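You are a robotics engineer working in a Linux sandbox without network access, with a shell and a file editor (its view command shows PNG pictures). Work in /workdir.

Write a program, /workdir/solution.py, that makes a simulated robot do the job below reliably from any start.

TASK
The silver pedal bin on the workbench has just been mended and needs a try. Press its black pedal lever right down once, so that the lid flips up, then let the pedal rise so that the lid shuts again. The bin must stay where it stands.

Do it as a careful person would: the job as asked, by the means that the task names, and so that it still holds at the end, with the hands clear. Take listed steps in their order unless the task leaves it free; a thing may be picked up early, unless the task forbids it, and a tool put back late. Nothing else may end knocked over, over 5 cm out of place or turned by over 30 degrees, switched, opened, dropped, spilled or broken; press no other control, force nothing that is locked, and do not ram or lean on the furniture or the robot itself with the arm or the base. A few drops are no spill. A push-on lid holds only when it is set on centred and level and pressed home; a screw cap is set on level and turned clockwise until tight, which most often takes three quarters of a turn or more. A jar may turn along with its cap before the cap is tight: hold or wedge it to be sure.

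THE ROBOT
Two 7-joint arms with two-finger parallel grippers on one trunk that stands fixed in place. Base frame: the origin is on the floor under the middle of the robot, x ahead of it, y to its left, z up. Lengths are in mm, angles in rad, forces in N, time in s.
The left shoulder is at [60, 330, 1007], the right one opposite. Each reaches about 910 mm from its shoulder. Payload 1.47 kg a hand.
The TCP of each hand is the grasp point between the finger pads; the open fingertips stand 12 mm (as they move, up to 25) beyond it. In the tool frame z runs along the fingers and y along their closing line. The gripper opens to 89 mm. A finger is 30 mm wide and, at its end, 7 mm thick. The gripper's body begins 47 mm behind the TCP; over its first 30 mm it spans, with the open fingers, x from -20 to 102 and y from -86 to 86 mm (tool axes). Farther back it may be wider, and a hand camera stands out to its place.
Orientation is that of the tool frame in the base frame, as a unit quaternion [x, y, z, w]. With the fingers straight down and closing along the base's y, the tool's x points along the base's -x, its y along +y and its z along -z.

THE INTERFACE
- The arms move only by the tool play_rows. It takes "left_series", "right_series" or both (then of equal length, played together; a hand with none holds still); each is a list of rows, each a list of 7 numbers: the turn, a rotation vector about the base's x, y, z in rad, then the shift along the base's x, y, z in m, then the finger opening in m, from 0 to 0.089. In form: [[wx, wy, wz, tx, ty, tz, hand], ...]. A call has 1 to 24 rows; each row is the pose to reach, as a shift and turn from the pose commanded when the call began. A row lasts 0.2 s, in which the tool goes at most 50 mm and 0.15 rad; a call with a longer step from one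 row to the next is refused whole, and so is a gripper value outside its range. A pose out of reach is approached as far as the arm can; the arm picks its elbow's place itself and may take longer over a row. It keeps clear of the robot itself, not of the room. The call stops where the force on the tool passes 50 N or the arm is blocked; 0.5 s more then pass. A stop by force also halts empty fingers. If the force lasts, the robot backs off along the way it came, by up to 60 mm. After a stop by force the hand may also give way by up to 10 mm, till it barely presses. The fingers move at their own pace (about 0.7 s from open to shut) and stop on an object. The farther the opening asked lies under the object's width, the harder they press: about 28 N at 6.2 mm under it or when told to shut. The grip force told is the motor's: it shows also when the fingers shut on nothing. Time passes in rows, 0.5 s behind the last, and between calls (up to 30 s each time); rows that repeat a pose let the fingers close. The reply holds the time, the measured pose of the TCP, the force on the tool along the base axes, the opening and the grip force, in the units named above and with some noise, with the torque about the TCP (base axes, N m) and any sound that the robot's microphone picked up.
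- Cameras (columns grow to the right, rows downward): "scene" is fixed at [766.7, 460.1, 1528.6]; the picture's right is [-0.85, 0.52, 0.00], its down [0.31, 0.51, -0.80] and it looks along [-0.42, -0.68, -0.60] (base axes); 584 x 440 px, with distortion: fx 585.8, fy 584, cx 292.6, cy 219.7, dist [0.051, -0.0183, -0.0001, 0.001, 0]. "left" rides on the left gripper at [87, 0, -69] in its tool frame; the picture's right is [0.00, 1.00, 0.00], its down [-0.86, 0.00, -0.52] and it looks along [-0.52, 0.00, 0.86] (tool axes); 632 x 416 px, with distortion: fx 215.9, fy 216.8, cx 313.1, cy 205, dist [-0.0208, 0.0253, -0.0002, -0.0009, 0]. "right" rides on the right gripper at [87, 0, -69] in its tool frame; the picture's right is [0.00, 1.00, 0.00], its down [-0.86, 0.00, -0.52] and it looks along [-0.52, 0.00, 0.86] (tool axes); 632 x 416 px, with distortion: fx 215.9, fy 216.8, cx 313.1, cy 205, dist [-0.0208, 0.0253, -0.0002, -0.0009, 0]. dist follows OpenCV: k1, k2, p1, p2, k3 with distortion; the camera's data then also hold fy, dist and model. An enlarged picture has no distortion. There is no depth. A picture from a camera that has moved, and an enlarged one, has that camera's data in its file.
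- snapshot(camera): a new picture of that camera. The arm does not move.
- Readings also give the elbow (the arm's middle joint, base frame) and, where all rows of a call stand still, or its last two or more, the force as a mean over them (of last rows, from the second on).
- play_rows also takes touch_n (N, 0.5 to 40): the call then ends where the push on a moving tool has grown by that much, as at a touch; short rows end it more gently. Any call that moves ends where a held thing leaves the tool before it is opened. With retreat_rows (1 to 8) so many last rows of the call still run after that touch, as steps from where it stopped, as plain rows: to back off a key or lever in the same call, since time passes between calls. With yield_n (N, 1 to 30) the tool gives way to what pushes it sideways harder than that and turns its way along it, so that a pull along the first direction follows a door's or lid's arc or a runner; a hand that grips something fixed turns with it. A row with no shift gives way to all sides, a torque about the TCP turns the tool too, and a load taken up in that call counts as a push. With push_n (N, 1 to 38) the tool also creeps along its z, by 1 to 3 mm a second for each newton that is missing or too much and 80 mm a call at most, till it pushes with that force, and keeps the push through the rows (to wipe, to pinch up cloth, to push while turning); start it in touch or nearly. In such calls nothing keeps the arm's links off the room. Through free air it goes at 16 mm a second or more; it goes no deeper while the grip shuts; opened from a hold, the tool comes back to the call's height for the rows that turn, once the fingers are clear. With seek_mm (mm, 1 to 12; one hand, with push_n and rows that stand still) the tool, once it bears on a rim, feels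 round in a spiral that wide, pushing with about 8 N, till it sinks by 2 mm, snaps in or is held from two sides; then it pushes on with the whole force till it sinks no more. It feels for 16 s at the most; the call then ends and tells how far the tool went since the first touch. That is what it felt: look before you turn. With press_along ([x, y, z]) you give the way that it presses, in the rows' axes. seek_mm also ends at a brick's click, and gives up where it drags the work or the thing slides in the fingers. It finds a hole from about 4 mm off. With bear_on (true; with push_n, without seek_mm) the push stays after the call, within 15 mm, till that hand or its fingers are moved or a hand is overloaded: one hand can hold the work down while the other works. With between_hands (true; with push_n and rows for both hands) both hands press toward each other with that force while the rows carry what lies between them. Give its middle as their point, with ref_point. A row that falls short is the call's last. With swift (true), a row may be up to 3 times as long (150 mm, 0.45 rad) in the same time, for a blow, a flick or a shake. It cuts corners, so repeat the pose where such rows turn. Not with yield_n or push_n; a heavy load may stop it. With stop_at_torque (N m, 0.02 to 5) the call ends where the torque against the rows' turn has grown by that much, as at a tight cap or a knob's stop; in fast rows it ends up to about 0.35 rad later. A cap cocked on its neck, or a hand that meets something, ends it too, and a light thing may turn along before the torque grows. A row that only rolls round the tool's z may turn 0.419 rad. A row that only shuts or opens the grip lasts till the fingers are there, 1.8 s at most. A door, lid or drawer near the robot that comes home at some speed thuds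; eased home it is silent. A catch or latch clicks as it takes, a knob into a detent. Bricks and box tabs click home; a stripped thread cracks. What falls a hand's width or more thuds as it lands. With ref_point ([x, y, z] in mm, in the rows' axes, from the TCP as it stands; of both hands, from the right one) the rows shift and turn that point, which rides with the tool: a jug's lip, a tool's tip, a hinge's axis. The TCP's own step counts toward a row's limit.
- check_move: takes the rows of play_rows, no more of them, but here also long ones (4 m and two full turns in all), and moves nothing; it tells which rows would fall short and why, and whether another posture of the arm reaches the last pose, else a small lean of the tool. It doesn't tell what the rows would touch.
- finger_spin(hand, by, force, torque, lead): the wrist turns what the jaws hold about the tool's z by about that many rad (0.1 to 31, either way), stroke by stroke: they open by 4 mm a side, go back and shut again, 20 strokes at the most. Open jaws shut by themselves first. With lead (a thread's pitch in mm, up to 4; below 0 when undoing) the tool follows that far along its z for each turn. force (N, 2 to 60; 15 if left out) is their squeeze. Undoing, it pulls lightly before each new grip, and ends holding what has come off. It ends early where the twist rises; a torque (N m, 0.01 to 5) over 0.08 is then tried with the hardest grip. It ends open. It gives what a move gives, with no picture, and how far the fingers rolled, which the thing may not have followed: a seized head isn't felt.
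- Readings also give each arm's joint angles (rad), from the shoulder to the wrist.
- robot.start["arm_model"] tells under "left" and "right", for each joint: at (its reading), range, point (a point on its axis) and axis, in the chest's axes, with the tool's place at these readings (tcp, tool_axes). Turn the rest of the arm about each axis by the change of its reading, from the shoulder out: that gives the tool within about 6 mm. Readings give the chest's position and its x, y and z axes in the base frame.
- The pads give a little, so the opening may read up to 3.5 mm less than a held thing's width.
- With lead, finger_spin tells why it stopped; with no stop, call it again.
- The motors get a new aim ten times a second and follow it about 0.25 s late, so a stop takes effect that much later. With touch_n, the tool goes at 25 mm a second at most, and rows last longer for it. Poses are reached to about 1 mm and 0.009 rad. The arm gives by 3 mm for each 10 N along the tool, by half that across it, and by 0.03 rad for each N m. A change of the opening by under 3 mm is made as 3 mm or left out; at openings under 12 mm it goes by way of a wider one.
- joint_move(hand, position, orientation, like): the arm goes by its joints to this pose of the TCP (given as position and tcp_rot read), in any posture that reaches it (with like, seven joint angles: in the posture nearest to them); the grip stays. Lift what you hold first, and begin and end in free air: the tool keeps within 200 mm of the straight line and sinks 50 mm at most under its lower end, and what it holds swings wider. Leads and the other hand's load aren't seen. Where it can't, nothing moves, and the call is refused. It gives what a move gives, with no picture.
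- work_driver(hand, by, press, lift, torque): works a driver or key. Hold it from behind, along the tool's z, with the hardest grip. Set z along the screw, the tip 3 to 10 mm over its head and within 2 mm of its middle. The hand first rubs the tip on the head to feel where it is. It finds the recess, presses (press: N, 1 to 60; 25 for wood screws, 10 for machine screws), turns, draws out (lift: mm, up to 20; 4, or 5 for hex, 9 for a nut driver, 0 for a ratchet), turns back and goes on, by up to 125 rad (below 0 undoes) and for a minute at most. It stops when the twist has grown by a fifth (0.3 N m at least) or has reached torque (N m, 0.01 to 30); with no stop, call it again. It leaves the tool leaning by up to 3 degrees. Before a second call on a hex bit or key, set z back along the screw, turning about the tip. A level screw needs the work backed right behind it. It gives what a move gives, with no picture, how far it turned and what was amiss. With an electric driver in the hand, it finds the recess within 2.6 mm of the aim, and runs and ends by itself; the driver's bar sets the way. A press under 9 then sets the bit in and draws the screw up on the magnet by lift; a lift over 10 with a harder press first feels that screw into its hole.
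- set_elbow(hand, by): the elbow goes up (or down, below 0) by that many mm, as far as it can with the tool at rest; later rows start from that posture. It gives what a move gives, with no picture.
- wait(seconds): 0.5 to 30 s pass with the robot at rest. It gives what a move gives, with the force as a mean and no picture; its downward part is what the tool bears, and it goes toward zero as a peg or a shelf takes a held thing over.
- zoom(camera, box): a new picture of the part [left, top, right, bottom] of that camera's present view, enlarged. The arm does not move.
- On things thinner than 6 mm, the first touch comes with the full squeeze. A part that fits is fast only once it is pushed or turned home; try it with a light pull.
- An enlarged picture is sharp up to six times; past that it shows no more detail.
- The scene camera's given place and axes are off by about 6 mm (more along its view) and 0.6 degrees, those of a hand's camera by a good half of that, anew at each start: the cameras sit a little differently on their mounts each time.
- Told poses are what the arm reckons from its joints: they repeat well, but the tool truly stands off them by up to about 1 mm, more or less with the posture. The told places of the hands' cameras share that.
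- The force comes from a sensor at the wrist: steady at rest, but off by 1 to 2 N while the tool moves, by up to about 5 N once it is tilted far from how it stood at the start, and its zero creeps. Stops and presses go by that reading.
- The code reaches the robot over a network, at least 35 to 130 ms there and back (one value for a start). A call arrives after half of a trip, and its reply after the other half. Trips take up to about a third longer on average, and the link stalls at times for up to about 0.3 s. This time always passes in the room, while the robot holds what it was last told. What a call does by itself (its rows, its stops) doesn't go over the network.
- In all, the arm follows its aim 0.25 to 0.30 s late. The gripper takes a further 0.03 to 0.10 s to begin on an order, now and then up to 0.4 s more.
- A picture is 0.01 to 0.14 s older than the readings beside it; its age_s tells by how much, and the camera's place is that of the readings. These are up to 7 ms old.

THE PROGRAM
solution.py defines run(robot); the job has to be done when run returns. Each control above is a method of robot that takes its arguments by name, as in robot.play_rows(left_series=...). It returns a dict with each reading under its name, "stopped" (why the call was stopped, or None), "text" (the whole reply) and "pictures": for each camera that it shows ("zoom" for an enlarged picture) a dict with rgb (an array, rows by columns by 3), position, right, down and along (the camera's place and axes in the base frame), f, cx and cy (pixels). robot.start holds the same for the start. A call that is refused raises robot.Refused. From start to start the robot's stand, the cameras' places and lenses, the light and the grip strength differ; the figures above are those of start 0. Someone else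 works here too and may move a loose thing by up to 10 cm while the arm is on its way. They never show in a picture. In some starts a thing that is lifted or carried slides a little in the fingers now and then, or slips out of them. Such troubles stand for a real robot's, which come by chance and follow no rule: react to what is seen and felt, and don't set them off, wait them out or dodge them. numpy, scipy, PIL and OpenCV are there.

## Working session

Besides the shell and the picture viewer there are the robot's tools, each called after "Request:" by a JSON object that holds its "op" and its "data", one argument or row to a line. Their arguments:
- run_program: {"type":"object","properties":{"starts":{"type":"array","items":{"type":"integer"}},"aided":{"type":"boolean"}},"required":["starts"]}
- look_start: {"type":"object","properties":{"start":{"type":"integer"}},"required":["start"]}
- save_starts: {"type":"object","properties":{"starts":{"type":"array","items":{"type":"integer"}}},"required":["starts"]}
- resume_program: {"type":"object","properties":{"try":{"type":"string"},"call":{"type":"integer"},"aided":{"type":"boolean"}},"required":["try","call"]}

Start 0 reads:
time: 0.0
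left_position: [366.0, 138.6, 1152.2]
left_tcp_rot: [0.0, 1.0, 0.001, 0.0]
left_wrist_force: [0.0, 0.0, 0.0]
left_torque: [0.0, 0.0, 0.0]
left_gripper_width: 88.9
left_grasp_force: 0.1
left_joint angles: [1.213, -0.412, -0.48, 1.854, -0.187, 1.658, -2.389]
left_elbow: [57.0, 409.0, 1294.1]
right_position: [362.2, -148.8, 1223.8]
right_tcp_rot: [0.0, 1.0, -0.001, 0.0]
right_wrist_force: [0.0, 0.0, 0.0]
right_torque: [0.0, 0.0, 0.0]
right_gripper_width: 88.9
right_grasp_force: 0.1
right_joint angles: [1.138, -0.325, -0.431, 1.578, -0.14, 1.859, -2.456]
right_elbow: [60.1, -383.0, 1300.0]
chest position: [0.0, -0.1, 1006.9]
chest axes: [[1.0, -0.0002, 0.0], [0.0002, 1.0, 0.0], [0.0, 0.0, 1.0]]
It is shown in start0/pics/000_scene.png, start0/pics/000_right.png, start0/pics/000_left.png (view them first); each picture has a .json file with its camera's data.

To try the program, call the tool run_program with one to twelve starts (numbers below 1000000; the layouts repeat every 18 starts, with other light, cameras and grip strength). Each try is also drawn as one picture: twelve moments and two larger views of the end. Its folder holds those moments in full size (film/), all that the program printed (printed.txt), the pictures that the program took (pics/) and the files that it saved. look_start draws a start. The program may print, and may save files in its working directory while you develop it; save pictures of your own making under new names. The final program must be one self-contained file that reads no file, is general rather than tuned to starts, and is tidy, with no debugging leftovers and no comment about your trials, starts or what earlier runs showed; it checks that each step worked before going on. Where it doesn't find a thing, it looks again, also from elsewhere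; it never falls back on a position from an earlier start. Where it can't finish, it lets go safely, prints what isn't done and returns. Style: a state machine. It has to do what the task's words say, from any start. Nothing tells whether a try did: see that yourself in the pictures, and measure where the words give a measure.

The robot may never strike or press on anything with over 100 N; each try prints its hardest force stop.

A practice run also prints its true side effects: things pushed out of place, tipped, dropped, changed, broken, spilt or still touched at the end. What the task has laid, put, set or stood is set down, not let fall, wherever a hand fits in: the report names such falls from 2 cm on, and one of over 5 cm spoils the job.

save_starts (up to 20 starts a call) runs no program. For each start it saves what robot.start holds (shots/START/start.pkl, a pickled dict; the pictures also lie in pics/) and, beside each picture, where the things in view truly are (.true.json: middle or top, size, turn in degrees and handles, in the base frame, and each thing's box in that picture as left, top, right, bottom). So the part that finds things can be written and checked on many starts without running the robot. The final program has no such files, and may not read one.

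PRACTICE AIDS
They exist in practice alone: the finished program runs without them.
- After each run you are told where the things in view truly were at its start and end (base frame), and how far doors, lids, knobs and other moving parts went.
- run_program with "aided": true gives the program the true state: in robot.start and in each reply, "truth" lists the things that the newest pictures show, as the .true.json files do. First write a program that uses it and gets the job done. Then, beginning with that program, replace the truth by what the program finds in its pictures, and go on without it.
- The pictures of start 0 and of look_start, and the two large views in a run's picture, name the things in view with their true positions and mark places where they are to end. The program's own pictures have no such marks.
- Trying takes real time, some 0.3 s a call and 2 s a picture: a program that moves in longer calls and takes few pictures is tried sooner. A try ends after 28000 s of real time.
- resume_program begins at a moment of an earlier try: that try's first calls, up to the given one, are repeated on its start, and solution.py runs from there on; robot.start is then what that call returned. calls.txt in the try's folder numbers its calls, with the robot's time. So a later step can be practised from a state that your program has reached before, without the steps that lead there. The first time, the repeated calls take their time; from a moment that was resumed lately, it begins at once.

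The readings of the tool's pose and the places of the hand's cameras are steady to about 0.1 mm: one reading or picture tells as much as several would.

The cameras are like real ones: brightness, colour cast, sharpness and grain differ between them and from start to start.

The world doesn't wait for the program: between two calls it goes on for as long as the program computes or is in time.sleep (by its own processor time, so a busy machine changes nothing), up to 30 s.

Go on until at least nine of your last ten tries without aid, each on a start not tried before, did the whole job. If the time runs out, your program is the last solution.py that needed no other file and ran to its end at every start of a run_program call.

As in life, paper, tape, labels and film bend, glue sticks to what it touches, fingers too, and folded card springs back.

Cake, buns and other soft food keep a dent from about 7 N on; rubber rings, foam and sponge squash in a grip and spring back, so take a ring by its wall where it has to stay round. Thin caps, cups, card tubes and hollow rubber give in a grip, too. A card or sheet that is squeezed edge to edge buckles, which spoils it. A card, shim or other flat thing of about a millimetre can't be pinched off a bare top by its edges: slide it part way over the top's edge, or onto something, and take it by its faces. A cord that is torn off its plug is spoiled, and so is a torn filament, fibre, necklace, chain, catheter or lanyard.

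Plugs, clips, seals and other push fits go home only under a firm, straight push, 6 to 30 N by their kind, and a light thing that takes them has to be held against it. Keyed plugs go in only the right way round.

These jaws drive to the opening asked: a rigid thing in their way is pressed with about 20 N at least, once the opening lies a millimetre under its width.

```bash
cd /workdir; ls -laR . | head -50; cat start0/pics/*.json
```

```text
.:
total 16
drwxr-xr-x  4 agent agent 4096 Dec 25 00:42 .
drwxr-xr-x 22 root  root  4096 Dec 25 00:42 ..
drwxr-xr-x  2 agent agent 4096 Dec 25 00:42 pics
drwxr-xr-x  3 agent agent 4096 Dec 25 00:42 start0

./pics:
total 8
drwxr-xr-x 2 agent agent 4096 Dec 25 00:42 .
drwxr-xr-x 4 agent agent 4096 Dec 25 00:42 ..

./start0:
total 12
drwxr-xr-x 3 agent agent 4096 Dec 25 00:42 .
drwxr-xr-x 4 agent agent 4096 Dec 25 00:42 ..
drwxr-xr-x 2 agent agent 4096 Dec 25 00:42 pics

./start0/pics:
total 928
drwxr-xr-x 2 agent agent   4096 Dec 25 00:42 .
drwxr-xr-x 3 agent agent   4096 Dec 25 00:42 ..
-rw-r--r-- 1 agent agent    273 Jan  1  1970 000_left.json
-rw-r--r-- 1 agent agent 291205 Jan  1  1970 000_left.png
-rw-r--r-- 1 agent agent    272 Jan  1  1970 000_right.json
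-rw-r--r-- 1 agent agent 312087 Jan  1  1970 000_right.png
-rw-r--r-- 1 agent agent    273 Jan  1  1970 000_scene.json
-rw-r--r-- 1 agent agent 316927 Jan  1  1970 000_scene.png
{"position": [279.9, 138.2, 1221.6], "right": [0.0005, 1.0, 0.0024], "down": [0.8558, -0.0016, 0.5173], "along": [0.5173, 0.0017, -0.8558], "f": 215.9, "cx": 313.1, "cy": 205.0, "fy": 216.8, "dist": [-0.0208, 0.0253, -0.0002, -0.0009, 0], "model": "radial", "age_s": 0.042}{"position": [275.4, -148.7, 1293.5], "right": [0.0001, 1.0, -0.0002], "down": [0.8558, 0.0, 0.5172], "along": [0.5172, -0.0002, -0.8558], "f": 215.9, "cx": 313.1, "cy": 205.0, "fy": 216.8, "dist": [-0.0208, 0.0253, -0.0002, -0.0009, 0], "model": "radial", "age_s": 0.046}{"position": [766.7, 460.1, 1528.6], "right": [-0.8535, 0.5212, 0.0], "down": [0.3124, 0.5115, -0.8005], "along": [-0.4172, -0.6832, -0.5994], "f": 585.8, "cx": 292.6, "cy": 219.7, "fy": 584.0, "dist": [0.051, -0.0183, -0.0001, 0.001, 0], "model": "radial", "age_s": 0.037}
```

View /workdir/start0/pics/000_scene.png

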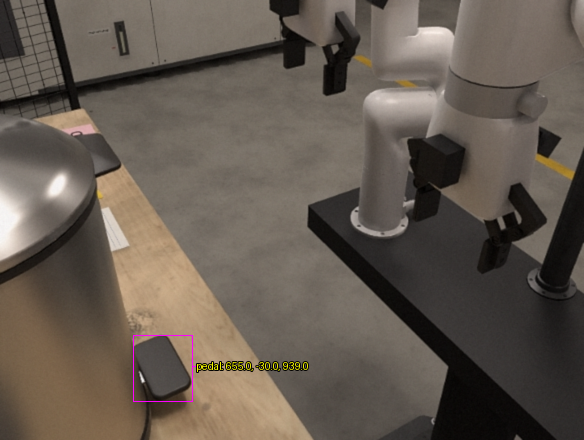

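View /workdir/start0/pics/000_right.png

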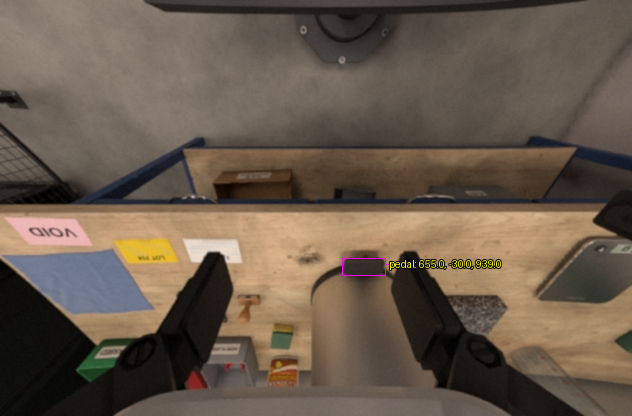

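View /workdir/start0/pics/000_left.png

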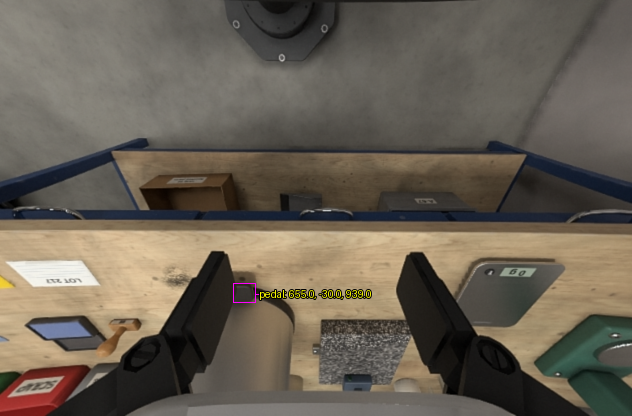

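Request:
{"op": "save_starts", "data": {
  "starts": [0,1,2,3,4,5,6,7,8,9,10,11,12,13,14,15,16,17]
}}

```text
shots/0: start.pkl, pics/000_scene.true.json, pics/000_right.true.json, pics/000_left.true.json
shots/1: start.pkl, pics/000_scene.true.json, pics/000_right.true.json, pics/000_left.true.json
shots/2: start.pkl, pics/000_scene.true.json, pics/000_right.true.json, pics/000_left.true.json
shots/3: start.pkl, pics/000_scene.true.json, pics/000_right.true.json, pics/000_left.true.json
shots/4: start.pkl, pics/000_scene.true.json, pics/000_right.true.json, pics/000_left.true.json
shots/5: start.pkl, pics/000_scene.true.json, pics/000_right.true.json, pics/000_left.true.json
shots/6: start.pkl, pics/000_scene.true.json, pics/000_right.true.json, pics/000_left.true.json
shots/7: start.pkl, pics/000_scene.true.json, pics/000_right.true.json, pics/000_left.true.json
shots/8: start.pkl, pics/000_scene.true.json, pics/000_right.true.json, pics/000_left.true.json
shots/9: start.pkl, pics/000_scene.true.json, pics/000_right.true.json, pics/000_left.true.json
shots/10: start.pkl, pics/000_scene.true.json, pics/000_right.true.json, pics/000_left.true.json
shots/11: start.pkl, pics/000_scene.true.json, pics/000_right.true.json, pics/000_left.true.json
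shots/12: start.pkl, pics/000_scene.true.json, pics/000_right.true.json, pics/000_left.true.json
shots/13: start.pkl, pics/000_scene.true.json, pics/000_right.true.json, pics/000_left.true.json
shots/14: start.pkl, pics/000_scene.true.json, pics/000_right.true.json, pics/000_left.true.json
shots/15: start.pkl, pics/000_scene.true.json, pics/000_right.true.json, pics/000_left.true.json
shots/16: start.pkl, pics/000_scene.true.json, pics/000_right.true.json, pics/000_left.true.json
shots/17: start.pkl, pics/000_scene.true.json, pics/000_right.true.json, pics/000_left.true.json
```

Request:
{"op": "look_start", "data": {
  "start": 1
}}

```text
time: 0.0
left_position: [343.4, 188.7, 1230.6]
left_tcp_rot: [0.0, 1.0, 0.0, 0.0]
left_wrist_force: [0.0, 0.0, 0.0]
left_torque: [0.0, 0.0, 0.0]
left_gripper_width: 88.7
left_grasp_force: 0.1
left_joint angles: [1.276, -0.475, -0.499, 1.634, -0.236, 1.923, -2.4]
left_elbow: [57.1, 426.2, 1288.9]
right_position: [361.7, -149.2, 1183.2]
right_tcp_rot: [0.0, 1.0, -0.001, 0.0]
right_wrist_force: [0.0, 0.0, 0.0]
right_torque: [0.0, 0.0, 0.0]
right_gripper_width: 88.7
right_grasp_force: 0.1
right_joint angles: [1.143, -0.396, -0.429, 1.758, -0.164, 1.745, -2.426]
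right_elbow: [51.1, -401.9, 1296.0]
chest position: [0.1, -0.1, 1007.0]
chest axes: [[1.0, -0.0002, 0.0], [0.0002, 1.0, 0.0], [0.0, 0.0, 1.0]]
pictures: runs/002_start1/pics/000_scene.png, runs/002_start1/pics/000_right.png, runs/002_start1/pics/000_left.png
```

```bash
cd /workdir; cat shots/0/pics/*.true.json; echo; python3 -c "
import pickle,json,numpy as np
d=pickle.load(open('shots/0/start.pkl','rb'))
for k,v in d.items():
    if k=='pictures':
        for c,p in v.items(): print(c,{a:(b if a!='rgb' else b.shape) for a,b in p.items()})
    else: print(k,repr(v))
for s in range(18):
    d=pickle.load(open(f'shots/{s}/start.pkl','rb'))
    print(s,d['left_position'],d['right_position'],d['pictures']['scene']['position'], d.get('chest position'))
    for c in ['scene','left','right']:
        print('   ',c,json.load(open(f'shots/{s}/pics/000_{c}.true.json')))
"
python3 -c "
from PIL import Image
for c in ['scene','left','right']:
  for h in range(2):
    ims=[Image.open(f'/workdir/shots/{s}/pics/000_{c}.png') for s in range(9*h,9*h+9)]
    w,hh=640,440
    M=Image.new('RGB',(w*3,hh*3))
    for i,im in enumerate(ims): M.paste(im,((i%3)*w,(i//3)*hh))
    M.save(f'/workdir/pics/m_{c}{h}.png')
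"
```

```text
{"time_s": 0.0, "things": [{"name": "pedal", "centre": [655.0, -30.0, 939.0], "handles": [[652.0, -30.0, 944.0]], "moves": "turns", "axis": [0.0, -1.0, 0.0], "pivot": [900.0, -30.0, 936.0], "now": -0.0, "shut_open": [0.0, 6.0], "box": [233, 283, 255, 302]}]}{"time_s": 0.0, "things": [{"name": "pedal", "centre": [655.0, -30.0, 939.0], "handles": [[652.0, -30.0, 944.0]], "moves": "turns", "axis": [0.0, -1.0, 0.0], "pivot": [900.0, -30.0, 936.0], "now": -0.0, "shut_open": [0.0, 6.0], "box": [342, 258, 385, 275]}]}{"time_s": 0.0, "things": [{"name": "pedal", "centre": [655.0, -30.0, 939.0], "handles": [[652.0, -30.0, 944.0]], "moves": "turns", "axis": [0.0, -1.0, 0.0], "pivot": [900.0, -30.0, 936.0], "now": -0.0, "shut_open": [0.0, 6.0], "box": [133, 335, 192, 401]}]}
stopped None
text 'time: 0.0\nleft_position: [366.0, 138.6, 1152.2]\nleft_tcp_rot: [0.0, 1.0, 0.001, 0.0]\nleft_wrist_force: [0.0, 0.0, 0.0]\nleft_torque: [0.0, 0.0, 0.0]\nleft_gripper_width: 88.9\nleft_grasp_force: 0.1\nleft_joint angles: [1.213, -0.412, -0.48, 1.854, -0.187, 1.658, -2.389]\nleft_elbow: [57.0, 409.0, 1294.1]\nright_position: [362.2, -148.8, 1223.8]\nright_tcp_rot: [0.0, 1.0, -0.001, 0.0]\nright_wrist_force: [0.0, 0.0, 0.0]\nright_torque: [0.0, 0.0, 0.0]\nright_gripper_width: 88.9\nright_grasp_force: 0.1\nright_joint angles: [1.138, -0.325, -0.431, 1.578, -0.14, 1.859, -2.456]\nright_elbow: [60.1, -383.0, 1300.0]\nchest position: [0.0, -0.1, 1006.9]\nchest axes: [[1.0, -0.0002, 0.0], [0.0002, 1.0, 0.0], [0.0, 0.0, 1.0]]'
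time 0.0
left_position [366.0, 138.6, 1152.2]
left_tcp_rot [0.0, 1.0, 0.001, 0.0]
left_wrist_force [0.0, 0.0, 0.0]
left_torque [0.0, 0.0, 0.0]
left_gripper_width 88.9
left_grasp_force 0.1
left_joint angles [1.213, -0.412, -0.48, 1.854, -0.187, 1.658, -2.389]
left_elbow [57.0, 409.0, 1294.1]
right_position [362.2, -148.8, 1223.8]
right_tcp_rot [0.0, 1.0, -0.001, 0.0]
right_wrist_force [0.0, 0.0, 0.0]
right_torque [0.0, 0.0, 0.0]
right_gripper_width 88.9
right_grasp_force 0.1
right_joint angles [1.138, -0.325, -0.431, 1.578, -0.14, 1.859, -2.456]
right_elbow [60.1, -383.0, 1300.0]
chest position [0.0, -0.1, 1006.9]
chest axes [[1.0, -0.0002, 0.0], [0.0002, 1.0, 0.0], [0.0, 0.0, 1.0]]
scene {'position': array([ 766.7,  460.1, 1528.6]), 'right': array([-0.8535,  0.5212,  0.    ]), 'down': array([ 0.3124,  0.5115, -0.8005]), 'along': array([-0.4172, -0.6832, -0.5994]), 'f': 585.8, 'cx': 292.6, 'cy': 219.7, 'fy': 584.0, 'dist': array([ 0.051 , -0.0183, -0.0001,  0.001 ,  0.    ]), 'model': 'radial', 'age_s': 0.037, 'rgb': (440, 584, 3)}
right {'position': array([ 275.4, -148.7, 1293.5]), 'right': array([ 1.e-04,  1.e+00, -2.e-04]), 'down': array([0.8558, 0.    , 0.5172]), 'along': array([ 5.172e-01, -2.000e-04, -8.558e-01]), 'f': 215.9, 'cx': 313.1, 'cy': 205.0, 'fy': 216.8, 'dist': array([-0.0208,  0.0253, -0.0002, -0.0009,  0.    ]), 'model': 'radial', 'age_s': 0.046, 'rgb': (416, 632, 3)}
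left {'position': array([ 279.9,  138.2, 1221.6]), 'right': array([5.0e-04, 1.0e+00, 2.4e-03]), 'down': array([ 0.8558, -0.0016,  0.5173]), 'along': array([ 0.5173,  0.0017, -0.8558]), 'f': 215.9, 'cx': 313.1, 'cy': 205.0, 'fy': 216.8, 'dist': array([-0.0208,  0.0253, -0.0002, -0.0009,  0.    ]), 'model': 'radial', 'age_s': 0.042, 'rgb': (416, 632, 3)}
arm_model {'left': {'at': [1.21318, -0.4126, -0.47962, 1.85406, -0.18727, 1.65771, -2.38953], 'range': [[-3.05433, 3.05433], [-2.02458, 2.05949], [-3.05433, 3.05433], [-0.05236, 3.15905], [-3.05433, 3.05433], [-1.65806, 3.10669], [-3.05433, 3.05433]], 'point': [[60.0, 330.0, 0.0], [60.0, 330.0, 0.0], [18.9, 440.0, 268.4], [56.5, 408.6, 287.1], [310.7, 190.3, 392.2], [310.7, 190.3, 392.2], [366.2, 138.5, 295.1]], 'axis': [[0.0, 0.0, -1.0], [0.9367, 0.3501, 0.0], [0.1404, -0.3756, -0.9161], [0.683, 0.7066, -0.185], [-0.7275, 0.6808, -0.0855], [0.6833, 0.7302, 0.0004], [0.0007, -0.0013, 1.0]], 'slides': [False, False, False, False, False, False, False], 'tcp': [366.1, 138.7, 145.3], 'tool_axes': [[-1.0, 0.0001, 0.0007], [0.0001, 1.0, 0.0013], [-0.0007, 0.0013, -1.0]]}, 'right': {'at': [1.13761, -0.32428, -0.43127, 1.57725, -0.1398, 1.85947, -2.45533], 'range': [[-3.05433, 3.05433], [-2.02458, 2.05949], [-3.05433, 3.05433], [-0.05236, 3.15905], [-3.05433, 3.05433], [-1.65806, 3.10669], [-3.05433, 3.05433]], 'point': [[60.0, -330.0, 0.0], [60.0, -330.0, 0.0], [20.8, -414.7, 277.7], [59.7, -382.9, 292.9], [303.8, -196.8, 463.6], [303.8, -196.8, 463.6], [362.5, -148.7, 366.5]], 'axis': [[0.0, 0.0, 1.0], [-0.9076, 0.4198, 0.0], [-0.1337, -0.2891, 0.9479], [-0.6582, 0.741, 0.1332], [0.7417, 0.6079, 0.2833], [-0.6338, 0.7735, -0.0005], [-0.0008, -0.0013, -1.0]], 'slides': [False, False, False, False, False, False, False], 'tcp': [362.4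, -148.9, 216.7], 'tool_axes': [[-1.0, -0.0002, 0.0008], [-0.0002, 1.0, -0.0013], [-0.0008, -0.0013, -1.0]]}}
0 [366.0, 138.6, 1152.2] [362.2, -148.8, 1223.8] [ 766.7  460.1 1528.6] [0.0, -0.1, 1006.9]
    scene {'time_s': 0.0, 'things': [{'name': 'pedal', 'centre': [655.0, -30.0, 939.0], 'handles': [[652.0, -30.0, 944.0]], 'moves': 'turns', 'axis': [0.0, -1.0, 0.0], 'pivot': [900.0, -30.0, 936.0], 'now': -0.0, 'shut_open': [0.0, 6.0], 'box': [133, 335, 192, 401]}]}
    left {'time_s': 0.0, 'things': [{'name': 'pedal', 'centre': [655.0, -30.0, 939.0], 'handles': [[652.0, -30.0, 944.0]], 'moves': 'turns', 'axis': [0.0, -1.0, 0.0], 'pivot': [900.0, -30.0, 936.0], 'now': -0.0, 'shut_open': [0.0, 6.0], 'box': [233, 283, 255, 302]}]}
    right {'time_s': 0.0, 'things': [{'name': 'pedal', 'centre': [655.0, -30.0, 939.0], 'handles': [[652.0, -30.0, 944.0]], 'moves': 'turns', 'axis': [0.0, -1.0, 0.0], 'pivot': [900.0, -30.0, 936.0], 'now': -0.0, 'shut_open': [0.0, 6.0], 'box': [342, 258, 385, 275]}]}
1 [343.4, 188.7, 1230.6] [361.7, -149.2, 1183.2] [ 789.4  413.5 1575.5] [0.1, -0.1, 1007.0]
    scene {'time_s': 0.0, 'things': [{'name': 'pedal', 'centre': [605.0, 20.0, 939.0], 'handles': [[602.0, 20.0, 944.0]], 'moves': 'turns', 'axis': [0.0, -1.0, 0.0], 'pivot': [850.0, 20.0, 936.0], 'now': -0.0, 'shut_open': [0.0, 6.0], 'box': [150, 329, 206, 395]}, {'name': 'index card', 'centre': [590.0, -340.0, 901.0], 'size': [127.0, 76.0, 2.0], 'yaw': -91.0, 'tilt': 0, 'foot_top_z': [900.0, 902.0]}, {'name': 'pedal bin lid', 'centre': [754.0, 20.0, 1263.0], 'handles': [[618.0, 20.0, 1251.0]], 'moves': 'turns', 'axis': [0.0, 1.0, 0.0], 'pivot': [880.0, 20.0, 1249.0], 'now': -0.0, 'shut_open': [0.0, 94.0], 'box': [-4, 145, 139, 372]}]}
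    left {'time_s': 0.0, 'things': [{'name': 'pedal', 'centre': [605.0, 20.0, 939.0], 'handles': [[602.0, 20.0, 944.0]], 'moves': 'turns', 'axis': [0.0, -1.0, 0.0], 'pivot': [850.0, 20.0, 936.0], 'now': -0.0, 'shut_open': [0.0, 6.0], 'box': [215, 245, 259, 264]}, {'name': 'index card', 'centre': [590.0, -340.0, 901.0], 'size': [127.0, 76.0, 2.0], 'yaw': -91.0, 'tilt': 0, 'foot_top_z': [900.0, 902.0], 'box': [43, 225, 122, 253]}, {'name': 'pedal bin lid', 'centre': [754.0, 20.0, 1263.0], 'handles': [[618.0, 20.0, 1251.0]], 'moves': 'turns', 'axis': [0.0, 1.0, 0.0], 'pivot': [880.0, 20.0, 1249.0], 'now': -0.0, 'shut_open': [0.0, 94.0]}]}
    right {'time_s': 0.0, 'things': [{'name': 'pedal', 'centre': [605.0, 20.0, 939.0], 'handles': [[602.0, 20.0, 944.0]], 'moves': 'turns', 'axis': [0.0, -1.0, 0.0], 'pivot': [850.0, 20.0, 936.0], 'now': -0.0, 'shut_open': [0.0, 6.0], 'box': [372, 255, 401, 275]}, {'name': 'index card', 'centre': [590.0, -340.0, 901.0], 'size': [127.0, 76.0, 2.0], 'yaw': -91.0, 'tilt': 0, 'foot_top_z': [900.0, 902.0], 'box': [189, 233, 256, 261]}, {'name': 'pedal bin lid', 'centre': [754.0, 20.0, 1263.0], 'handles': [[618.0, 20.0, 1251.0]], 'moves': 'turns', 'axis': [0.0, 1.0, 0.0], 'pivot': [880.0, 20.0, 1249.0], 'now': -0.0, 'shut_open': [0.0, 94.0]}]}
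2 [378.6, 102.7, 1228.4] [342.6, -188.7, 1130.1] [ 655.2 -378.2 1601.3] [-0.1, -0.1, 1007.0]
    scene {'time_s': 0.0, 'things': [{'name': 'pedal', 'centre': [555.0, -30.0, 939.0], 'handles': [[552.0, -30.0, 944.0]], 'moves': 'turns', 'axis': [0.0, -1.0, 0.0], 'pivot': [800.0, -30.0, 936.0], 'now': -0.0, 'shut_open': [0.0, 6.0], 'box': [364, 339, 428, 414]}, {'name': 'pedal bin lid', 'centre': [704.0, -30.0, 1263.0], 'handles': [[568.0, -30.0, 1251.0]], 'moves': 'turns', 'axis': [0.0, 1.0, 0.0], 'pivot': [830.0, -30.0, 1249.0], 'now': -0.0, 'shut_open': [0.0, 94.0], 'box': [436, 163, 590, 426]}, {'name': 'index card', 'centre': [540.0, -390.0, 901.0], 'size': [127.0, 76.0, 2.0], 'yaw': -91.0, 'tilt': 0, 'foot_top_z': [900.0, 902.0]}, {'name': 'pedal bin', 'centre': [705.0, -30.0, 1072.0], 'size': [250.0, 250.0, 345.0], 'yaw': -90.0, 'tilt': 0, 'foot_top_z': [900.0, 1245.0], 'box': [399, 253, 591, 445]}]}
    left {'time_s': 0.0, 'things': [{'name': 'pedal', 'centre': [555.0, -30.0, 939.0], 'handles': [[552.0, -30.0, 944.0]], 'moves': 'turns', 'axis': [0.0, -1.0, 0.0], 'pivot': [800.0, -30.0, 936.0], 'now': -0.0, 'shut_open': [0.0, 6.0], 'box': [224, 213, 272, 234]}, {'name': 'pedal bin lid', 'centre': [704.0, -30.0, 1263.0], 'handles': [[568.0, -30.0, 1251.0]], 'moves': 'turns', 'axis': [0.0, 1.0, 0.0], 'pivot': [830.0, -30.0, 1249.0], 'now': -0.0, 'shut_open': [0.0, 94.0]}, {'name': 'index card', 'centre': [540.0, -390.0, 901.0], 'size': [127.0, 76.0, 2.0], 'yaw': -91.0, 'tilt': 0, 'foot_top_z': [900.0, 902.0], 'box': [39, 193, 124, 224]}, {'name': 'pedal bin', 'centre': [705.0, -30.0, 1072.0], 'size': [250.0, 250.0, 345.0], 'yaw': -90.0, 'tilt': 0, 'foot_top_z': [900.0, 1245.0], 'box': [187, 225, 310, 373]}]}
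    right {'time_s': 0.0, 'things': [{'name': 'pedal', 'centre': [555.0, -30.0, 939.0], 'handles': [[552.0, -30.0, 944.0]], 'moves': 'turns', 'axis': [0.0, -1.0, 0.0], 'pivot': [800.0, -30.0, 936.0], 'now': -0.0, 'shut_open': [0.0, 6.0], 'box': [376, 264, 434, 287]}, {'name': 'pedal bin lid', 'centre': [704.0, -30.0, 1263.0], 'handles': [[568.0, -30.0, 1251.0]], 'moves': 'turns', 'axis': [0.0, 1.0, 0.0], 'pivot': [830.0, -30.0, 1249.0], 'now': -0.0, 'shut_open': [0.0, 94.0]}, {'name': 'index card', 'centre': [540.0, -390.0, 901.0], 'size': [127.0, 76.0, 2.0], 'yaw': -91.0, 'tilt': 0, 'foot_top_z': [900.0, 902.0], 'box': [166, 237, 244, 269]}, {'name': 'pedal bin', 'centre': [705.0, -30.0, 1072.0], 'size': [250.0, 250.0, 345.0], 'yaw': -90.0, 'tilt': 0, 'foot_top_z': [900.0, 1245.0], 'box': [328, 271, 441, 384]}]}
3 [375.0, 113.9, 1205.3] [364.6, -141.4, 1184.2] [ 730.6  509.1 1432.3] [-0.1, 0.1, 1007.0]
    scene {'time_s': 0.0, 'things': [{'name': 'pedal', 'centre': [655.0, -30.0, 939.0], 'handles': [[652.0, -30.0, 944.0]], 'moves': 'turns', 'axis': [0.0, -1.0, 0.0], 'pivot': [900.0, -30.0, 936.0], 'now': -0.0, 'shut_open': [0.0, 6.0], 'box': [133, 315, 190, 379]}]}
    left {'time_s': 0.0, 'things': [{'name': 'pedal', 'centre': [655.0, -30.0, 939.0], 'handles': [[652.0, -30.0, 944.0]], 'moves': 'turns', 'axis': [0.0, -1.0, 0.0], 'pivot': [900.0, -30.0, 936.0], 'now': -0.0, 'shut_open': [0.0, 6.0], 'box': [224, 261, 270, 280]}]}
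    right {'time_s': 0.0, 'things': [{'name': 'pedal', 'centre': [655.0, -30.0, 939.0], 'handles': [[652.0, -30.0, 944.0]], 'moves': 'turns', 'axis': [0.0, -1.0, 0.0], 'pivot': [900.0, -30.0, 936.0], 'now': -0.0, 'shut_open': [0.0, 6.0], 'box': [342, 272, 387, 291]}]}
4 [351.1, 173.8, 1217.0] [354.1, -167.9, 1187.3] [ 793.6 -295.3 1629.5] [-0.1, -0.0, 1007.0]
    scene {'time_s': 0.0, 'things': [{'name': 'pedal', 'centre': [605.0, 20.0, 939.0], 'handles': [[602.0, 20.0, 944.0]], 'moves': 'turns', 'axis': [0.0, -1.0, 0.0], 'pivot': [850.0, 20.0, 936.0], 'now': -0.0, 'shut_open': [0.0, 6.0], 'box': [363, 351, 418, 419]}, {'name': 'index card', 'centre': [590.0, -340.0, 901.0], 'size': [127.0, 76.0, 2.0], 'yaw': -91.0, 'tilt': 0, 'foot_top_z': [900.0, 902.0]}, {'name': 'pedal bin lid', 'centre': [754.0, 20.0, 1263.0], 'handles': [[618.0, 20.0, 1251.0]], 'moves': 'turns', 'axis': [0.0, 1.0, 0.0], 'pivot': [880.0, 20.0, 1249.0], 'now': -0.0, 'shut_open': [0.0, 94.0], 'box': [428, 203, 591, 445]}]}
    left {'time_s': 0.0, 'things': [{'name': 'pedal', 'centre': [605.0, 20.0, 939.0], 'handles': [[602.0, 20.0, 944.0]], 'moves': 'turns', 'axis': [0.0, -1.0, 0.0], 'pivot': [850.0, 20.0, 936.0], 'now': -0.0, 'shut_open': [0.0, 6.0], 'box': [228, 246, 266, 265]}, {'name': 'index card', 'centre': [590.0, -340.0, 901.0], 'size': [127.0, 76.0, 2.0], 'yaw': -91.0, 'tilt': 0, 'foot_top_z': [900.0, 902.0], 'box': [48, 226, 127, 254]}, {'name': 'pedal bin lid', 'centre': [754.0, 20.0, 1263.0], 'handles': [[618.0, 20.0, 1251.0]], 'moves': 'turns', 'axis': [0.0, 1.0, 0.0], 'pivot': [880.0, 20.0, 1249.0], 'now': -0.0, 'shut_open': [0.0, 94.0]}]}
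    right {'time_s': 0.0, 'things': [{'name': 'pedal', 'centre': [605.0, 20.0, 939.0], 'handles': [[602.0, 20.0, 944.0]], 'moves': 'turns', 'axis': [0.0, -1.0, 0.0], 'pivot': [850.0, 20.0, 936.0], 'now': -0.0, 'shut_open': [0.0, 6.0], 'box': [377, 255, 426, 274]}, {'name': 'index card', 'centre': [590.0, -340.0, 901.0], 'size': [127.0, 76.0, 2.0], 'yaw': -91.0, 'tilt': 0, 'foot_top_z': [900.0, 902.0], 'box': [198, 233, 263, 260]}, {'name': 'pedal bin lid', 'centre': [754.0, 20.0, 1263.0], 'handles': [[618.0, 20.0, 1251.0]], 'moves': 'turns', 'axis': [0.0, 1.0, 0.0], 'pivot': [880.0, 20.0, 1249.0], 'now': -0.0, 'shut_open': [0.0, 94.0]}]}
5 [371.8, 122.8, 1153.9] [361.3, -149.2, 1174.2] [ 708.   315.1 1569.4] [-0.1, -0.0, 1006.9]
    scene {'time_s': 0.0, 'things': [{'name': 'pedal', 'centre': [555.0, -30.0, 939.0], 'handles': [[552.0, -30.0, 944.0]], 'moves': 'turns', 'axis': [0.0, -1.0, 0.0], 'pivot': [800.0, -30.0, 936.0], 'now': -0.0, 'shut_open': [0.0, 6.0], 'box': [174, 326, 234, 399]}, {'name': 'pedal bin lid', 'centre': [704.0, -30.0, 1263.0], 'handles': [[568.0, -30.0, 1251.0]], 'moves': 'turns', 'axis': [0.0, 1.0, 0.0], 'pivot': [830.0, -30.0, 1249.0], 'now': -0.0, 'shut_open': [0.0, 94.0], 'box': [-4, 137, 167, 414]}, {'name': 'index card', 'centre': [540.0, -390.0, 901.0], 'size': [127.0, 76.0, 2.0], 'yaw': -91.0, 'tilt': 0, 'foot_top_z': [900.0, 902.0]}, {'name': 'pedal bin', 'centre': [705.0, -30.0, 1072.0], 'size': [250.0, 250.0, 345.0], 'yaw': -90.0, 'tilt': 0, 'foot_top_z': [900.0, 1245.0], 'box': [-4, 237, 203, 444]}]}
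    left {'time_s': 0.0, 'things': [{'name': 'pedal', 'centre': [555.0, -30.0, 939.0], 'handles': [[552.0, -30.0, 944.0]], 'moves': 'turns', 'axis': [0.0, -1.0, 0.0], 'pivot': [800.0, -30.0, 936.0], 'now': -0.0, 'shut_open': [0.0, 6.0], 'box': [198, 243, 255, 266]}, {'name': 'pedal bin lid', 'centre': [704.0, -30.0, 1263.0], 'handles': [[568.0, -30.0, 1251.0]], 'moves': 'turns', 'axis': [0.0, 1.0, 0.0], 'pivot': [830.0, -30.0, 1249.0], 'now': -0.0, 'shut_open': [0.0, 94.0]}, {'name': 'index card', 'centre': [540.0, -390.0, 901.0], 'size': [127.0, 76.0, 2.0], 'yaw': -91.0, 'tilt': 0, 'foot_top_z': [900.0, 902.0], 'box': [-38, 217, 82, 254]}, {'name': 'pedal bin', 'centre': [705.0, -30.0, 1072.0], 'size': [250.0, 250.0, 345.0], 'yaw': -90.0, 'tilt': 0, 'foot_top_z': [900.0, 1245.0], 'box': [146, 252, 302, 412]}]}
< truncated lines 50-73 >
...51.0]], 'moves': 'turns', 'axis': [0.0, 1.0, 0.0], 'pivot': [830.0, -30.0, 1249.0], 'now': -0.0, 'shut_open': [0.0, 94.0]}, {'name': 'index card', 'centre': [540.0, -390.0, 901.0], 'size': [127.0, 76.0, 2.0], 'yaw': -91.0, 'tilt': 0, 'foot_top_z': [900.0, 902.0], 'box': [-38, 222, 70, 259]}, {'name': 'pedal bin', 'centre': [705.0, -30.0, 1072.0], 'size': [250.0, 250.0, 345.0], 'yaw': -90.0, 'tilt': 0, 'foot_top_z': [900.0, 1245.0], 'box': [147, 256, 293, 385]}, {'name': 'parts scale tare button', 'centre': [514.0, 495.0, 919.0], 'handles': [[514.0, 495.0, 921.0]], 'moves': 'slides', 'axis': [0.0, 0.0, -1.0], 'now': -0.0, 'shut_open': [0.0, 2.0], 'box': [513, 229, 526, 238]}]}
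    right {'time_s': 0.0, 'things': [{'name': 'pedal', 'centre': [555.0, -30.0, 939.0], 'handles': [[552.0, -30.0, 944.0]], 'moves': 'turns', 'axis': [0.0, -1.0, 0.0], 'pivot': [800.0, -30.0, 936.0], 'now': -0.0, 'shut_open': [0.0, 6.0], 'box': [374, 241, 424, 261]}, {'name': 'pedal bin lid', 'centre': [704.0, -30.0, 1263.0], 'handles': [[568.0, -30.0, 1251.0]], 'moves': 'turns', 'axis': [0.0, 1.0, 0.0], 'pivot': [830.0, -30.0, 1249.0], 'now': -0.0, 'shut_open': [0.0, 94.0]}, {'name': 'index card', 'centre': [540.0, -390.0, 901.0], 'size': [127.0, 76.0, 2.0], 'yaw': -91.0, 'tilt': 0, 'foot_top_z': [900.0, 902.0], 'box': [193, 219, 259, 248]}, {'name': 'pedal bin', 'centre': [705.0, -30.0, 1072.0], 'size': [250.0, 250.0, 345.0], 'yaw': -90.0, 'tilt': 0, 'foot_top_z': [900.0, 1245.0], 'box': [332, 250, 442, 392]}, {'name': 'parts scale tare button', 'centre': [514.0, 495.0, 919.0], 'handles': [[514.0, 495.0, 921.0]], 'moves': 'slides', 'axis': [0.0, 0.0, -1.0], 'now': -0.0, 'shut_open': [0.0, 2.0]}]}
12 [371.3, 123.8, 1148.1] [362.0, -147.9, 1194.2] [ 719.6 -562.7 1407.6] [0.1, 0.1, 1007.0]
    scene {'time_s': 0.0, 'things': [{'name': 'pedal', 'centre': [655.0, -30.0, 939.0], 'handles': [[652.0, -30.0, 944.0]], 'moves': 'turns', 'axis': [0.0, -1.0, 0.0], 'pivot': [900.0, -30.0, 936.0], 'now': -0.0, 'shut_open': [0.0, 6.0], 'box': [401, 323, 460, 388]}]}
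    left {'time_s': 0.0, 'things': [{'name': 'pedal', 'centre': [655.0, -30.0, 939.0], 'handles': [[652.0, -30.0, 944.0]], 'moves': 'turns', 'axis': [0.0, -1.0, 0.0], 'pivot': [900.0, -30.0, 936.0], 'now': -0.0, 'shut_open': [0.0, 6.0], 'box': [227, 283, 259, 302]}]}
    right {'time_s': 0.0, 'things': [{'name': 'pedal', 'centre': [655.0, -30.0, 939.0], 'handles': [[652.0, -30.0, 944.0]], 'moves': 'turns', 'axis': [0.0, -1.0, 0.0], 'pivot': [900.0, -30.0, 936.0], 'now': -0.0, 'shut_open': [0.0, 6.0], 'box': [343, 268, 389, 286]}]}
13 [338.6, 196.2, 1127.3] [358.3, -158.0, 1156.5] [ 663.5  377.4 1623. ] [-0.1, -0.1, 1007.0]
    scene {'time_s': 0.0, 'things': [{'name': 'pedal', 'centre': [605.0, 20.0, 939.0], 'handles': [[602.0, 20.0, 944.0]], 'moves': 'turns', 'axis': [0.0, -1.0, 0.0], 'pivot': [850.0, 20.0, 936.0], 'now': -0.0, 'shut_open': [0.0, 6.0], 'box': [137, 320, 201, 394]}, {'name': 'index card', 'centre': [590.0, -340.0, 901.0], 'size': [127.0, 76.0, 2.0], 'yaw': -91.0, 'tilt': 0, 'foot_top_z': [900.0, 902.0], 'box': [57, 159, 118, 208]}, {'name': 'pedal bin lid', 'centre': [754.0, 20.0, 1263.0], 'handles': [[618.0, 20.0, 1251.0]], 'moves': 'turns', 'axis': [0.0, 1.0, 0.0], 'pivot': [880.0, 20.0, 1249.0], 'now': -0.0, 'shut_open': [0.0, 94.0], 'box': [-4, 150, 119, 389]}]}
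    left {'time_s': 0.0, 'things': [{'name': 'pedal', 'centre': [605.0, 20.0, 939.0], 'handles': [[602.0, 20.0, 944.0]], 'moves': 'turns', 'axis': [0.0, -1.0, 0.0], 'pivot': [850.0, 20.0, 936.0], 'now': -0.0, 'shut_open': [0.0, 6.0], 'box': [232, 285, 247, 305]}, {'name': 'index card', 'centre': [590.0, -340.0, 901.0], 'size': [127.0, 76.0, 2.0], 'yaw': -91.0, 'tilt': 0, 'foot_top_z': [900.0, 902.0], 'box': [-29, 259, 84, 294]}, {'name': 'pedal bin lid', 'centre': [754.0, 20.0, 1263.0], 'handles': [[618.0, 20.0, 1251.0]], 'moves': 'turns', 'axis': [0.0, 1.0, 0.0], 'pivot': [880.0, 20.0, 1249.0], 'now': -0.0, 'shut_open': [0.0, 94.0]}]}
    right {'time_s': 0.0, 'things': [{'name': 'pedal', 'centre': [605.0, 20.0, 939.0], 'handles': [[602.0, 20.0, 944.0]], 'moves': 'turns', 'axis': [0.0, -1.0, 0.0], 'pivot': [850.0, 20.0, 936.0], 'now': -0.0, 'shut_open': [0.0, 6.0], 'box': [378, 263, 393, 283]}, {'name': 'index card', 'centre': [590.0, -340.0, 901.0], 'size': [127.0, 76.0, 2.0], 'yaw': -91.0, 'tilt': 0, 'foot_top_z': [900.0, 902.0], 'box': [188, 239, 258, 268]}, {'name': 'pedal bin lid', 'centre': [754.0, 20.0, 1263.0], 'handles': [[618.0, 20.0, 1251.0]], 'moves': 'turns', 'axis': [0.0, 1.0, 0.0], 'pivot': [880.0, 20.0, 1249.0], 'now': -0.0, 'shut_open': [0.0, 94.0]}]}
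14 [366.1, 137.6, 1145.4] [366.6, -138.0, 1194.6] [ 780.3  294.7 1545.2] [-0.2, 0.1, 1006.9]
    scene {'time_s': 0.0, 'things': [{'name': 'pedal', 'centre': [555.0, -30.0, 939.0], 'handles': [[552.0, -30.0, 944.0]], 'moves': 'turns', 'axis': [0.0, -1.0, 0.0], 'pivot': [800.0, -30.0, 936.0], 'now': -0.0, 'shut_open': [0.0, 6.0], 'box': [181, 335, 231, 405]}, {'name': 'pedal bin lid', 'centre': [704.0, -30.0, 1263.0], 'handles': [[568.0, -30.0, 1251.0]], 'moves': 'turns', 'axis': [0.0, 1.0, 0.0], 'pivot': [830.0, -30.0, 1249.0], 'now': -0.0, 'shut_open': [0.0, 94.0], 'box': [-4, 138, 167, 431]}, {'name': 'pedal bin', 'centre': [705.0, -30.0, 1072.0], 'size': [250.0, 250.0, 345.0], 'yaw': -90.0, 'tilt': 0, 'foot_top_z': [900.0, 1245.0], 'box': [-4, 248, 207, 444]}, {'name': 'index card', 'centre': [540.0, -390.0, 901.0], 'size': [127.0, 76.0, 2.0], 'yaw': -91.0, 'tilt': 0, 'foot_top_z': [900.0, 902.0]}, {'name': 'parts scale tare button', 'centre': [514.0, 495.0, 919.0], 'handles': [[514.0, 495.0, 921.0]], 'moves': 'slides', 'axis': [0.0, 0.0, -1.0], 'now': -0.0, 'shut_open': [0.0, 2.0]}]}
    left {'time_s': 0.0, 'things': [{'name': 'pedal', 'centre': [555.0, -30.0, 939.0], 'handles': [[552.0, -30.0, 944.0]], 'moves': 'turns', 'axis': [0.0, -1.0, 0.0], 'pivot': [800.0, -30.0, 936.0], 'now': -0.0, 'shut_open': [0.0, 6.0], 'box': [189, 243, 247, 267]}, {'name': 'pedal bin lid', 'centre': [704.0, -30.0, 1263.0], 'handles': [[568.0, -30.0, 1251.0]], 'moves': 'turns', 'axis': [0.0, 1.0, 0.0], 'pivot': [830.0, -30.0, 1249.0], 'now': -0.0, 'shut_open': [0.0, 94.0]}, {'name': 'pedal bin', 'centre': [705.0, -30.0, 1072.0], 'size': [250.0, 250.0, 345.0], 'yaw': -90.0, 'tilt': 0, 'foot_top_z': [900.0, 1245.0], 'box': [184, 253, 296, 377]}, {'name': 'index card', 'centre': [540.0, -390.0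, 901.0], 'size': [127.0, 76.0, 2.0], 'yaw': -91.0, 'tilt': 0, 'foot_top_z': [900.0, 902.0], 'box': [-38, 217, 73, 255]}, {'name': 'parts scale tare button', 'centre': [514.0, 495.0, 919.0], 'handles': [[514.0, 495.0, 921.0]], 'moves': 'slides', 'axis': [0.0, 0.0, -1.0], 'now': -0.0, 'shut_open': [0.0, 2.0], 'box': [518, 225, 532, 234]}]}
    right {'time_s': 0.0, 'things': [{'name': 'pedal', 'centre': [555.0, -30.0, 939.0], 'handles': [[552.0, -30.0, 944.0]], 'moves': 'turns', 'axis': [0.0, -1.0, 0.0], 'pivot': [800.0, -30.0, 936.0], 'now': -0.0, 'shut_open': [0.0, 6.0], 'box': [342, 228, 394, 250]}, {'name': 'pedal bin lid', 'centre': [704.0, -30.0, 1263.0], 'handles': [[568.0, -30.0, 1251.0]], 'moves': 'turns', 'axis': [0.0, 1.0, 0.0], 'pivot': [830.0, -30.0, 1249.0], 'now': -0.0, 'shut_open': [0.0, 94.0]}, {'name': 'pedal bin', 'centre': [705.0, -30.0, 1072.0], 'size': [250.0, 250.0, 345.0], 'yaw': -90.0, 'tilt': 0, 'foot_top_z': [900.0, 1245.0], 'box': [303, 240, 435, 367]}, {'name': 'index card', 'centre': [540.0, -390.0, 901.0], 'size': [127.0, 76.0, 2.0], 'yaw': -91.0, 'tilt': 0, 'foot_top_z': [900.0, 902.0], 'box': [152, 206, 224, 237]}, {'name': 'parts scale tare button', 'centre': [514.0, 495.0, 919.0], 'handles': [[514.0, 495.0, 921.0]], 'moves': 'slides', 'axis': [0.0, 0.0, -1.0], 'now': -0.0, 'shut_open': [0.0, 2.0]}]}
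15 [343.2, 188.4, 1147.7] [361.0, -151.8, 1145.6] [ 563.1  426.4 1610.7] [0.1, 0.1, 1007.0]
    scene {'time_s': 0.0, 'things': [{'name': 'pedal', 'centre': [605.0, 20.0, 939.0], 'handles': [[602.0, 20.0, 944.0]], 'moves': 'turns', 'axis': [0.0, -1.0, 0.0], 'pivot': [850.0, 20.0, 936.0], 'now': -0.0, 'shut_open': [0.0, 6.0], 'box': [156, 303, 203, 374]}, {'name': 'index card', 'centre': [590.0, -340.0, 901.0], 'size': [127.0, 76.0, 2.0], 'yaw': -91.0, 'tilt': 0, 'foot_top_z': [900.0, 902.0], 'box': [136, 140, 189, 198]}, {'name': 'pedal bin lid', 'centre': [754.0, 20.0, 1263.0], 'handles': [[618.0, 20.0, 1251.0]], 'moves': 'turns', 'axis': [0.0, 1.0, 0.0], 'pivot': [880.0, 20.0, 1249.0], 'now': -0.0, 'shut_open': [0.0, 94.0], 'box': [-3, 92, 124, 291]}]}
    left {'time_s': 0.0, 'things': [{'name': 'pedal', 'centre': [605.0, 20.0, 939.0], 'handles': [[602.0, 20.0, 944.0]], 'moves': 'turns', 'axis': [0.0, -1.0, 0.0], 'pivot': [850.0, 20.0, 936.0], 'now': -0.0, 'shut_open': [0.0, 6.0], 'box': [232, 274, 251, 294]}, {'name': 'index card', 'centre': [590.0, -340.0, 901.0], 'size': [127.0, 76.0, 2.0], 'yaw': -91.0, 'tilt': 0, 'foot_top_z': [900.0, 902.0], 'box': [-8, 250, 94, 282]}, {'name': 'pedal bin lid', 'centre': [754.0, 20.0, 1263.0], 'handles': [[618.0, 20.0, 1251.0]], 'moves': 'turns', 'axis': [0.0, 1.0, 0.0], 'pivot': [880.0, 20.0, 1249.0], 'now': -0.0, 'shut_open': [0.0, 94.0]}]}
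    right {'time_s': 0.0, 'things': [{'name': 'pedal', 'centre': [605.0, 20.0, 939.0], 'handles': [[602.0, 20.0, 944.0]], 'moves': 'turns', 'axis': [0.0, -1.0, 0.0], 'pivot': [850.0, 20.0, 936.0], 'now': -0.0, 'shut_open': [0.0, 6.0], 'box': [379, 267, 397, 288]}, {'name': 'index card', 'centre': [590.0, -340.0, 901.0], 'size': [127.0, 76.0, 2.0], 'yaw': -91.0, 'tilt': 0, 'foot_top_z': [900.0, 902.0], 'box': [183, 243, 255, 273]}, {'name': 'pedal bin lid', 'centre': [754.0, 20.0, 1263.0], 'handles': [[618.0, 20.0, 1251.0]], 'moves': 'turns', 'axis': [0.0, 1.0, 0.0], 'pivot': [880.0, 20.0, 1249.0], 'now': -0.0, 'shut_open': [0.0, 94.0]}]}
16 [375.7, 110.0, 1173.8] [341.9, -191.0, 1228.7] [ 741.4  423.8 1451.1] [-0.1, -0.1, 1007.0]
    scene {'time_s': 0.0, 'things': [{'name': 'pedal', 'centre': [555.0, -30.0, 939.0], 'handles': [[552.0, -30.0, 944.0]], 'moves': 'turns', 'axis': [0.0, -1.0, 0.0], 'pivot': [800.0, -30.0, 936.0], 'now': -0.0, 'shut_open': [0.0, 6.0], 'box': [168, 334, 225, 401]}, {'name': 'pedal bin lid', 'centre': [704.0, -30.0, 1263.0], 'handles': [[568.0, -30.0, 1251.0]], 'moves': 'turns', 'axis': [0.0, 1.0, 0.0], 'pivot': [830.0, -30.0, 1249.0], 'now': -0.0, 'shut_open': [0.0, 94.0], 'box': [-3, 79, 167, 242]}, {'name': 'pedal bin', 'centre': [705.0, -30.0, 1072.0], 'size': [250.0, 250.0, 345.0], 'yaw': -90.0, 'tilt': 0, 'foot_top_z': [900.0, 1245.0], 'box': [-4, 151, 185, 444]}, {'name': 'index card', 'centre': [540.0, -390.0, 901.0], 'size': [127.0, 76.0, 2.0], 'yaw': -91.0, 'tilt': 0, 'foot_top_z': [900.0, 902.0]}]}
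    left {'time_s': 0.0, 'things': [{'name': 'pedal', 'centre': [555.0, -30.0, 939.0], 'handles': [[552.0, -30.0, 944.0]], 'moves': 'turns', 'axis': [0.0, -1.0, 0.0], 'pivot': [800.0, -30.0, 936.0], 'now': -0.0, 'shut_open': [0.0, 6.0], 'box': [208, 234, 264, 257]}, {'name': 'pedal bin lid', 'centre': [704.0, -30.0, 1263.0], 'handles': [[568.0, -30.0, 1251.0]], 'moves': 'turns', 'axis': [0.0, 1.0, 0.0], 'pivot': [830.0, -30.0, 1249.0], 'now': -0.0, 'shut_open': [0.0, 94.0]}, {'name': 'pedal bin', 'centre': [705.0, -30.0, 1072.0], 'size': [250.0, 250.0, 345.0], 'yaw': -90.0, 'tilt': 0, 'foot_top_z': [900.0, 1245.0], 'box': [178, 245, 308, 410]}, {'name': 'index card', 'centre': [540.0, -390.0, 901.0], 'size': [127.0, 76.0, 2.0], 'yaw': -91.0, 'tilt': 0, 'foot_top_z': [900.0, 902.0], 'box': [-13, 211, 96, 246]}]}
    right {'time_s': 0.0, 'things': [{'name': 'pedal', 'centre': [555.0, -30.0, 939.0], 'handles': [[552.0, -30.0, 944.0]], 'moves': 'turns', 'axis': [0.0, -1.0, 0.0], 'pivot': [800.0, -30.0, 936.0], 'now': -0.0, 'shut_open': [0.0, 6.0], 'box': [362, 226, 409, 247]}, {'name': 'pedal bin lid', 'centre': [704.0, -30.0, 1263.0], 'handles': [[568.0, -30.0, 1251.0]], 'moves': 'turns', 'axis': [0.0, 1.0, 0.0], 'pivot': [830.0, -30.0, 1249.0], 'now': -0.0, 'shut_open': [0.0, 94.0]}, {'name': 'pedal bin', 'centre': [705.0, -30.0, 1072.0], 'size': [250.0, 250.0, 345.0], 'yaw': -90.0, 'tilt': 0, 'foot_top_z': [900.0, 1245.0], 'box': [324, 238, 427, 380]}, {'name': 'index card', 'centre': [540.0, -390.0, 901.0], 'size': [127.0, 76.0, 2.0], 'yaw': -91.0, 'tilt': 0, 'foot_top_z': [900.0, 902.0], 'box': [188, 207, 252, 235]}]}
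17 [364.9, 141.5, 1189.3] [354.2, -166.4, 1204.7] [ 717.3  401.3 1500.4] [-0.1, -0.1, 1007.0]
    scene {'time_s': 0.0, 'things': [{'name': 'pedal', 'centre': [555.0, -30.0, 939.0], 'handles': [[552.0, -30.0, 944.0]], 'moves': 'turns', 'axis': [0.0, -1.0, 0.0], 'pivot': [800.0, -30.0, 936.0], 'now': -0.0, 'shut_open': [0.0, 6.0], 'box': [159, 335, 219, 404]}, {'name': 'pedal bin lid', 'centre': [704.0, -30.0, 1263.0], 'handles': [[568.0, -30.0, 1251.0]], 'moves': 'turns', 'axis': [0.0, 1.0, 0.0], 'pivot': [830.0, -30.0, 1249.0], 'now': -0.0, 'shut_open': [0.0, 94.0], 'box': [-3, 101, 151, 295]}, {'name': 'index card', 'centre': [540.0, -390.0, 901.0], 'size': [127.0, 76.0, 2.0], 'yaw': -91.0, 'tilt': 0, 'foot_top_z': [900.0, 902.0]}, {'name': 'pedal bin', 'centre': [705.0, -30.0, 1072.0], 'size': [250.0, 250.0, 345.0], 'yaw': -90.0, 'tilt': 0, 'foot_top_z': [900.0, 1245.0], 'box': [-4, 178, 181, 444]}]}
    left {'time_s': 0.0, 'things': [{'name': 'pedal', 'centre': [555.0, -30.0, 939.0], 'handles': [[552.0, -30.0, 944.0]], 'moves': 'turns', 'axis': [0.0, -1.0, 0.0], 'pivot': [800.0, -30.0, 936.0], 'now': -0.0, 'shut_open': [0.0, 6.0], 'box': [194, 234, 247, 256]}, {'name': 'pedal bin lid', 'centre': [704.0, -30.0, 1263.0], 'handles': [[568.0, -30.0, 1251.0]], 'moves': 'turns', 'axis': [0.0, 1.0, 0.0], 'pivot': [830.0, -30.0, 1249.0], 'now': -0.0, 'shut_open': [0.0, 94.0]}, {'name': 'index card', 'centre': [540.0, -390.0, 901.0], 'size': [127.0, 76.0, 2.0], 'yaw': -91.0, 'tilt': 0, 'foot_top_z': [900.0, 902.0], 'box': [-21, 210, 87, 244]}, {'name': 'pedal bin', 'centre': [705.0, -30.0, 1072.0], 'size': [250.0, 250.0, 345.0], 'yaw': -90.0, 'tilt': 0, 'foot_top_z': [900.0, 1245.0], 'box': [136, 244, 292, 402]}]}
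    right {'time_s': 0.0, 'things': [{'name': 'pedal', 'centre': [555.0, -30.0, 939.0], 'handles': [[552.0, -30.0, 944.0]], 'moves': 'turns', 'axis': [0.0, -1.0, 0.0], 'pivot': [800.0, -30.0, 936.0], 'now': -0.0, 'shut_open': [0.0, 6.0], 'box': [355, 226, 403, 247]}, {'name': 'pedal bin lid', 'centre': [704.0, -30.0, 1263.0], 'handles': [[568.0, -30.0, 1251.0]], 'moves': 'turns', 'axis': [0.0, 1.0, 0.0], 'pivot': [830.0, -30.0, 1249.0], 'now': -0.0, 'shut_open': [0.0, 94.0]}, {'name': 'index card', 'centre': [540.0, -390.0, 901.0], 'size': [127.0, 76.0, 2.0], 'yaw': -91.0, 'tilt': 0, 'foot_top_z': [900.0, 902.0], 'box': [173, 206, 241, 235]}, {'name': 'pedal bin', 'centre': [705.0, -30.0, 1072.0], 'size': [250.0, 250.0, 345.0], 'yaw': -90.0, 'tilt': 0, 'foot_top_z': [900.0, 1245.0], 'box': [316, 238, 413, 342]}]}
```

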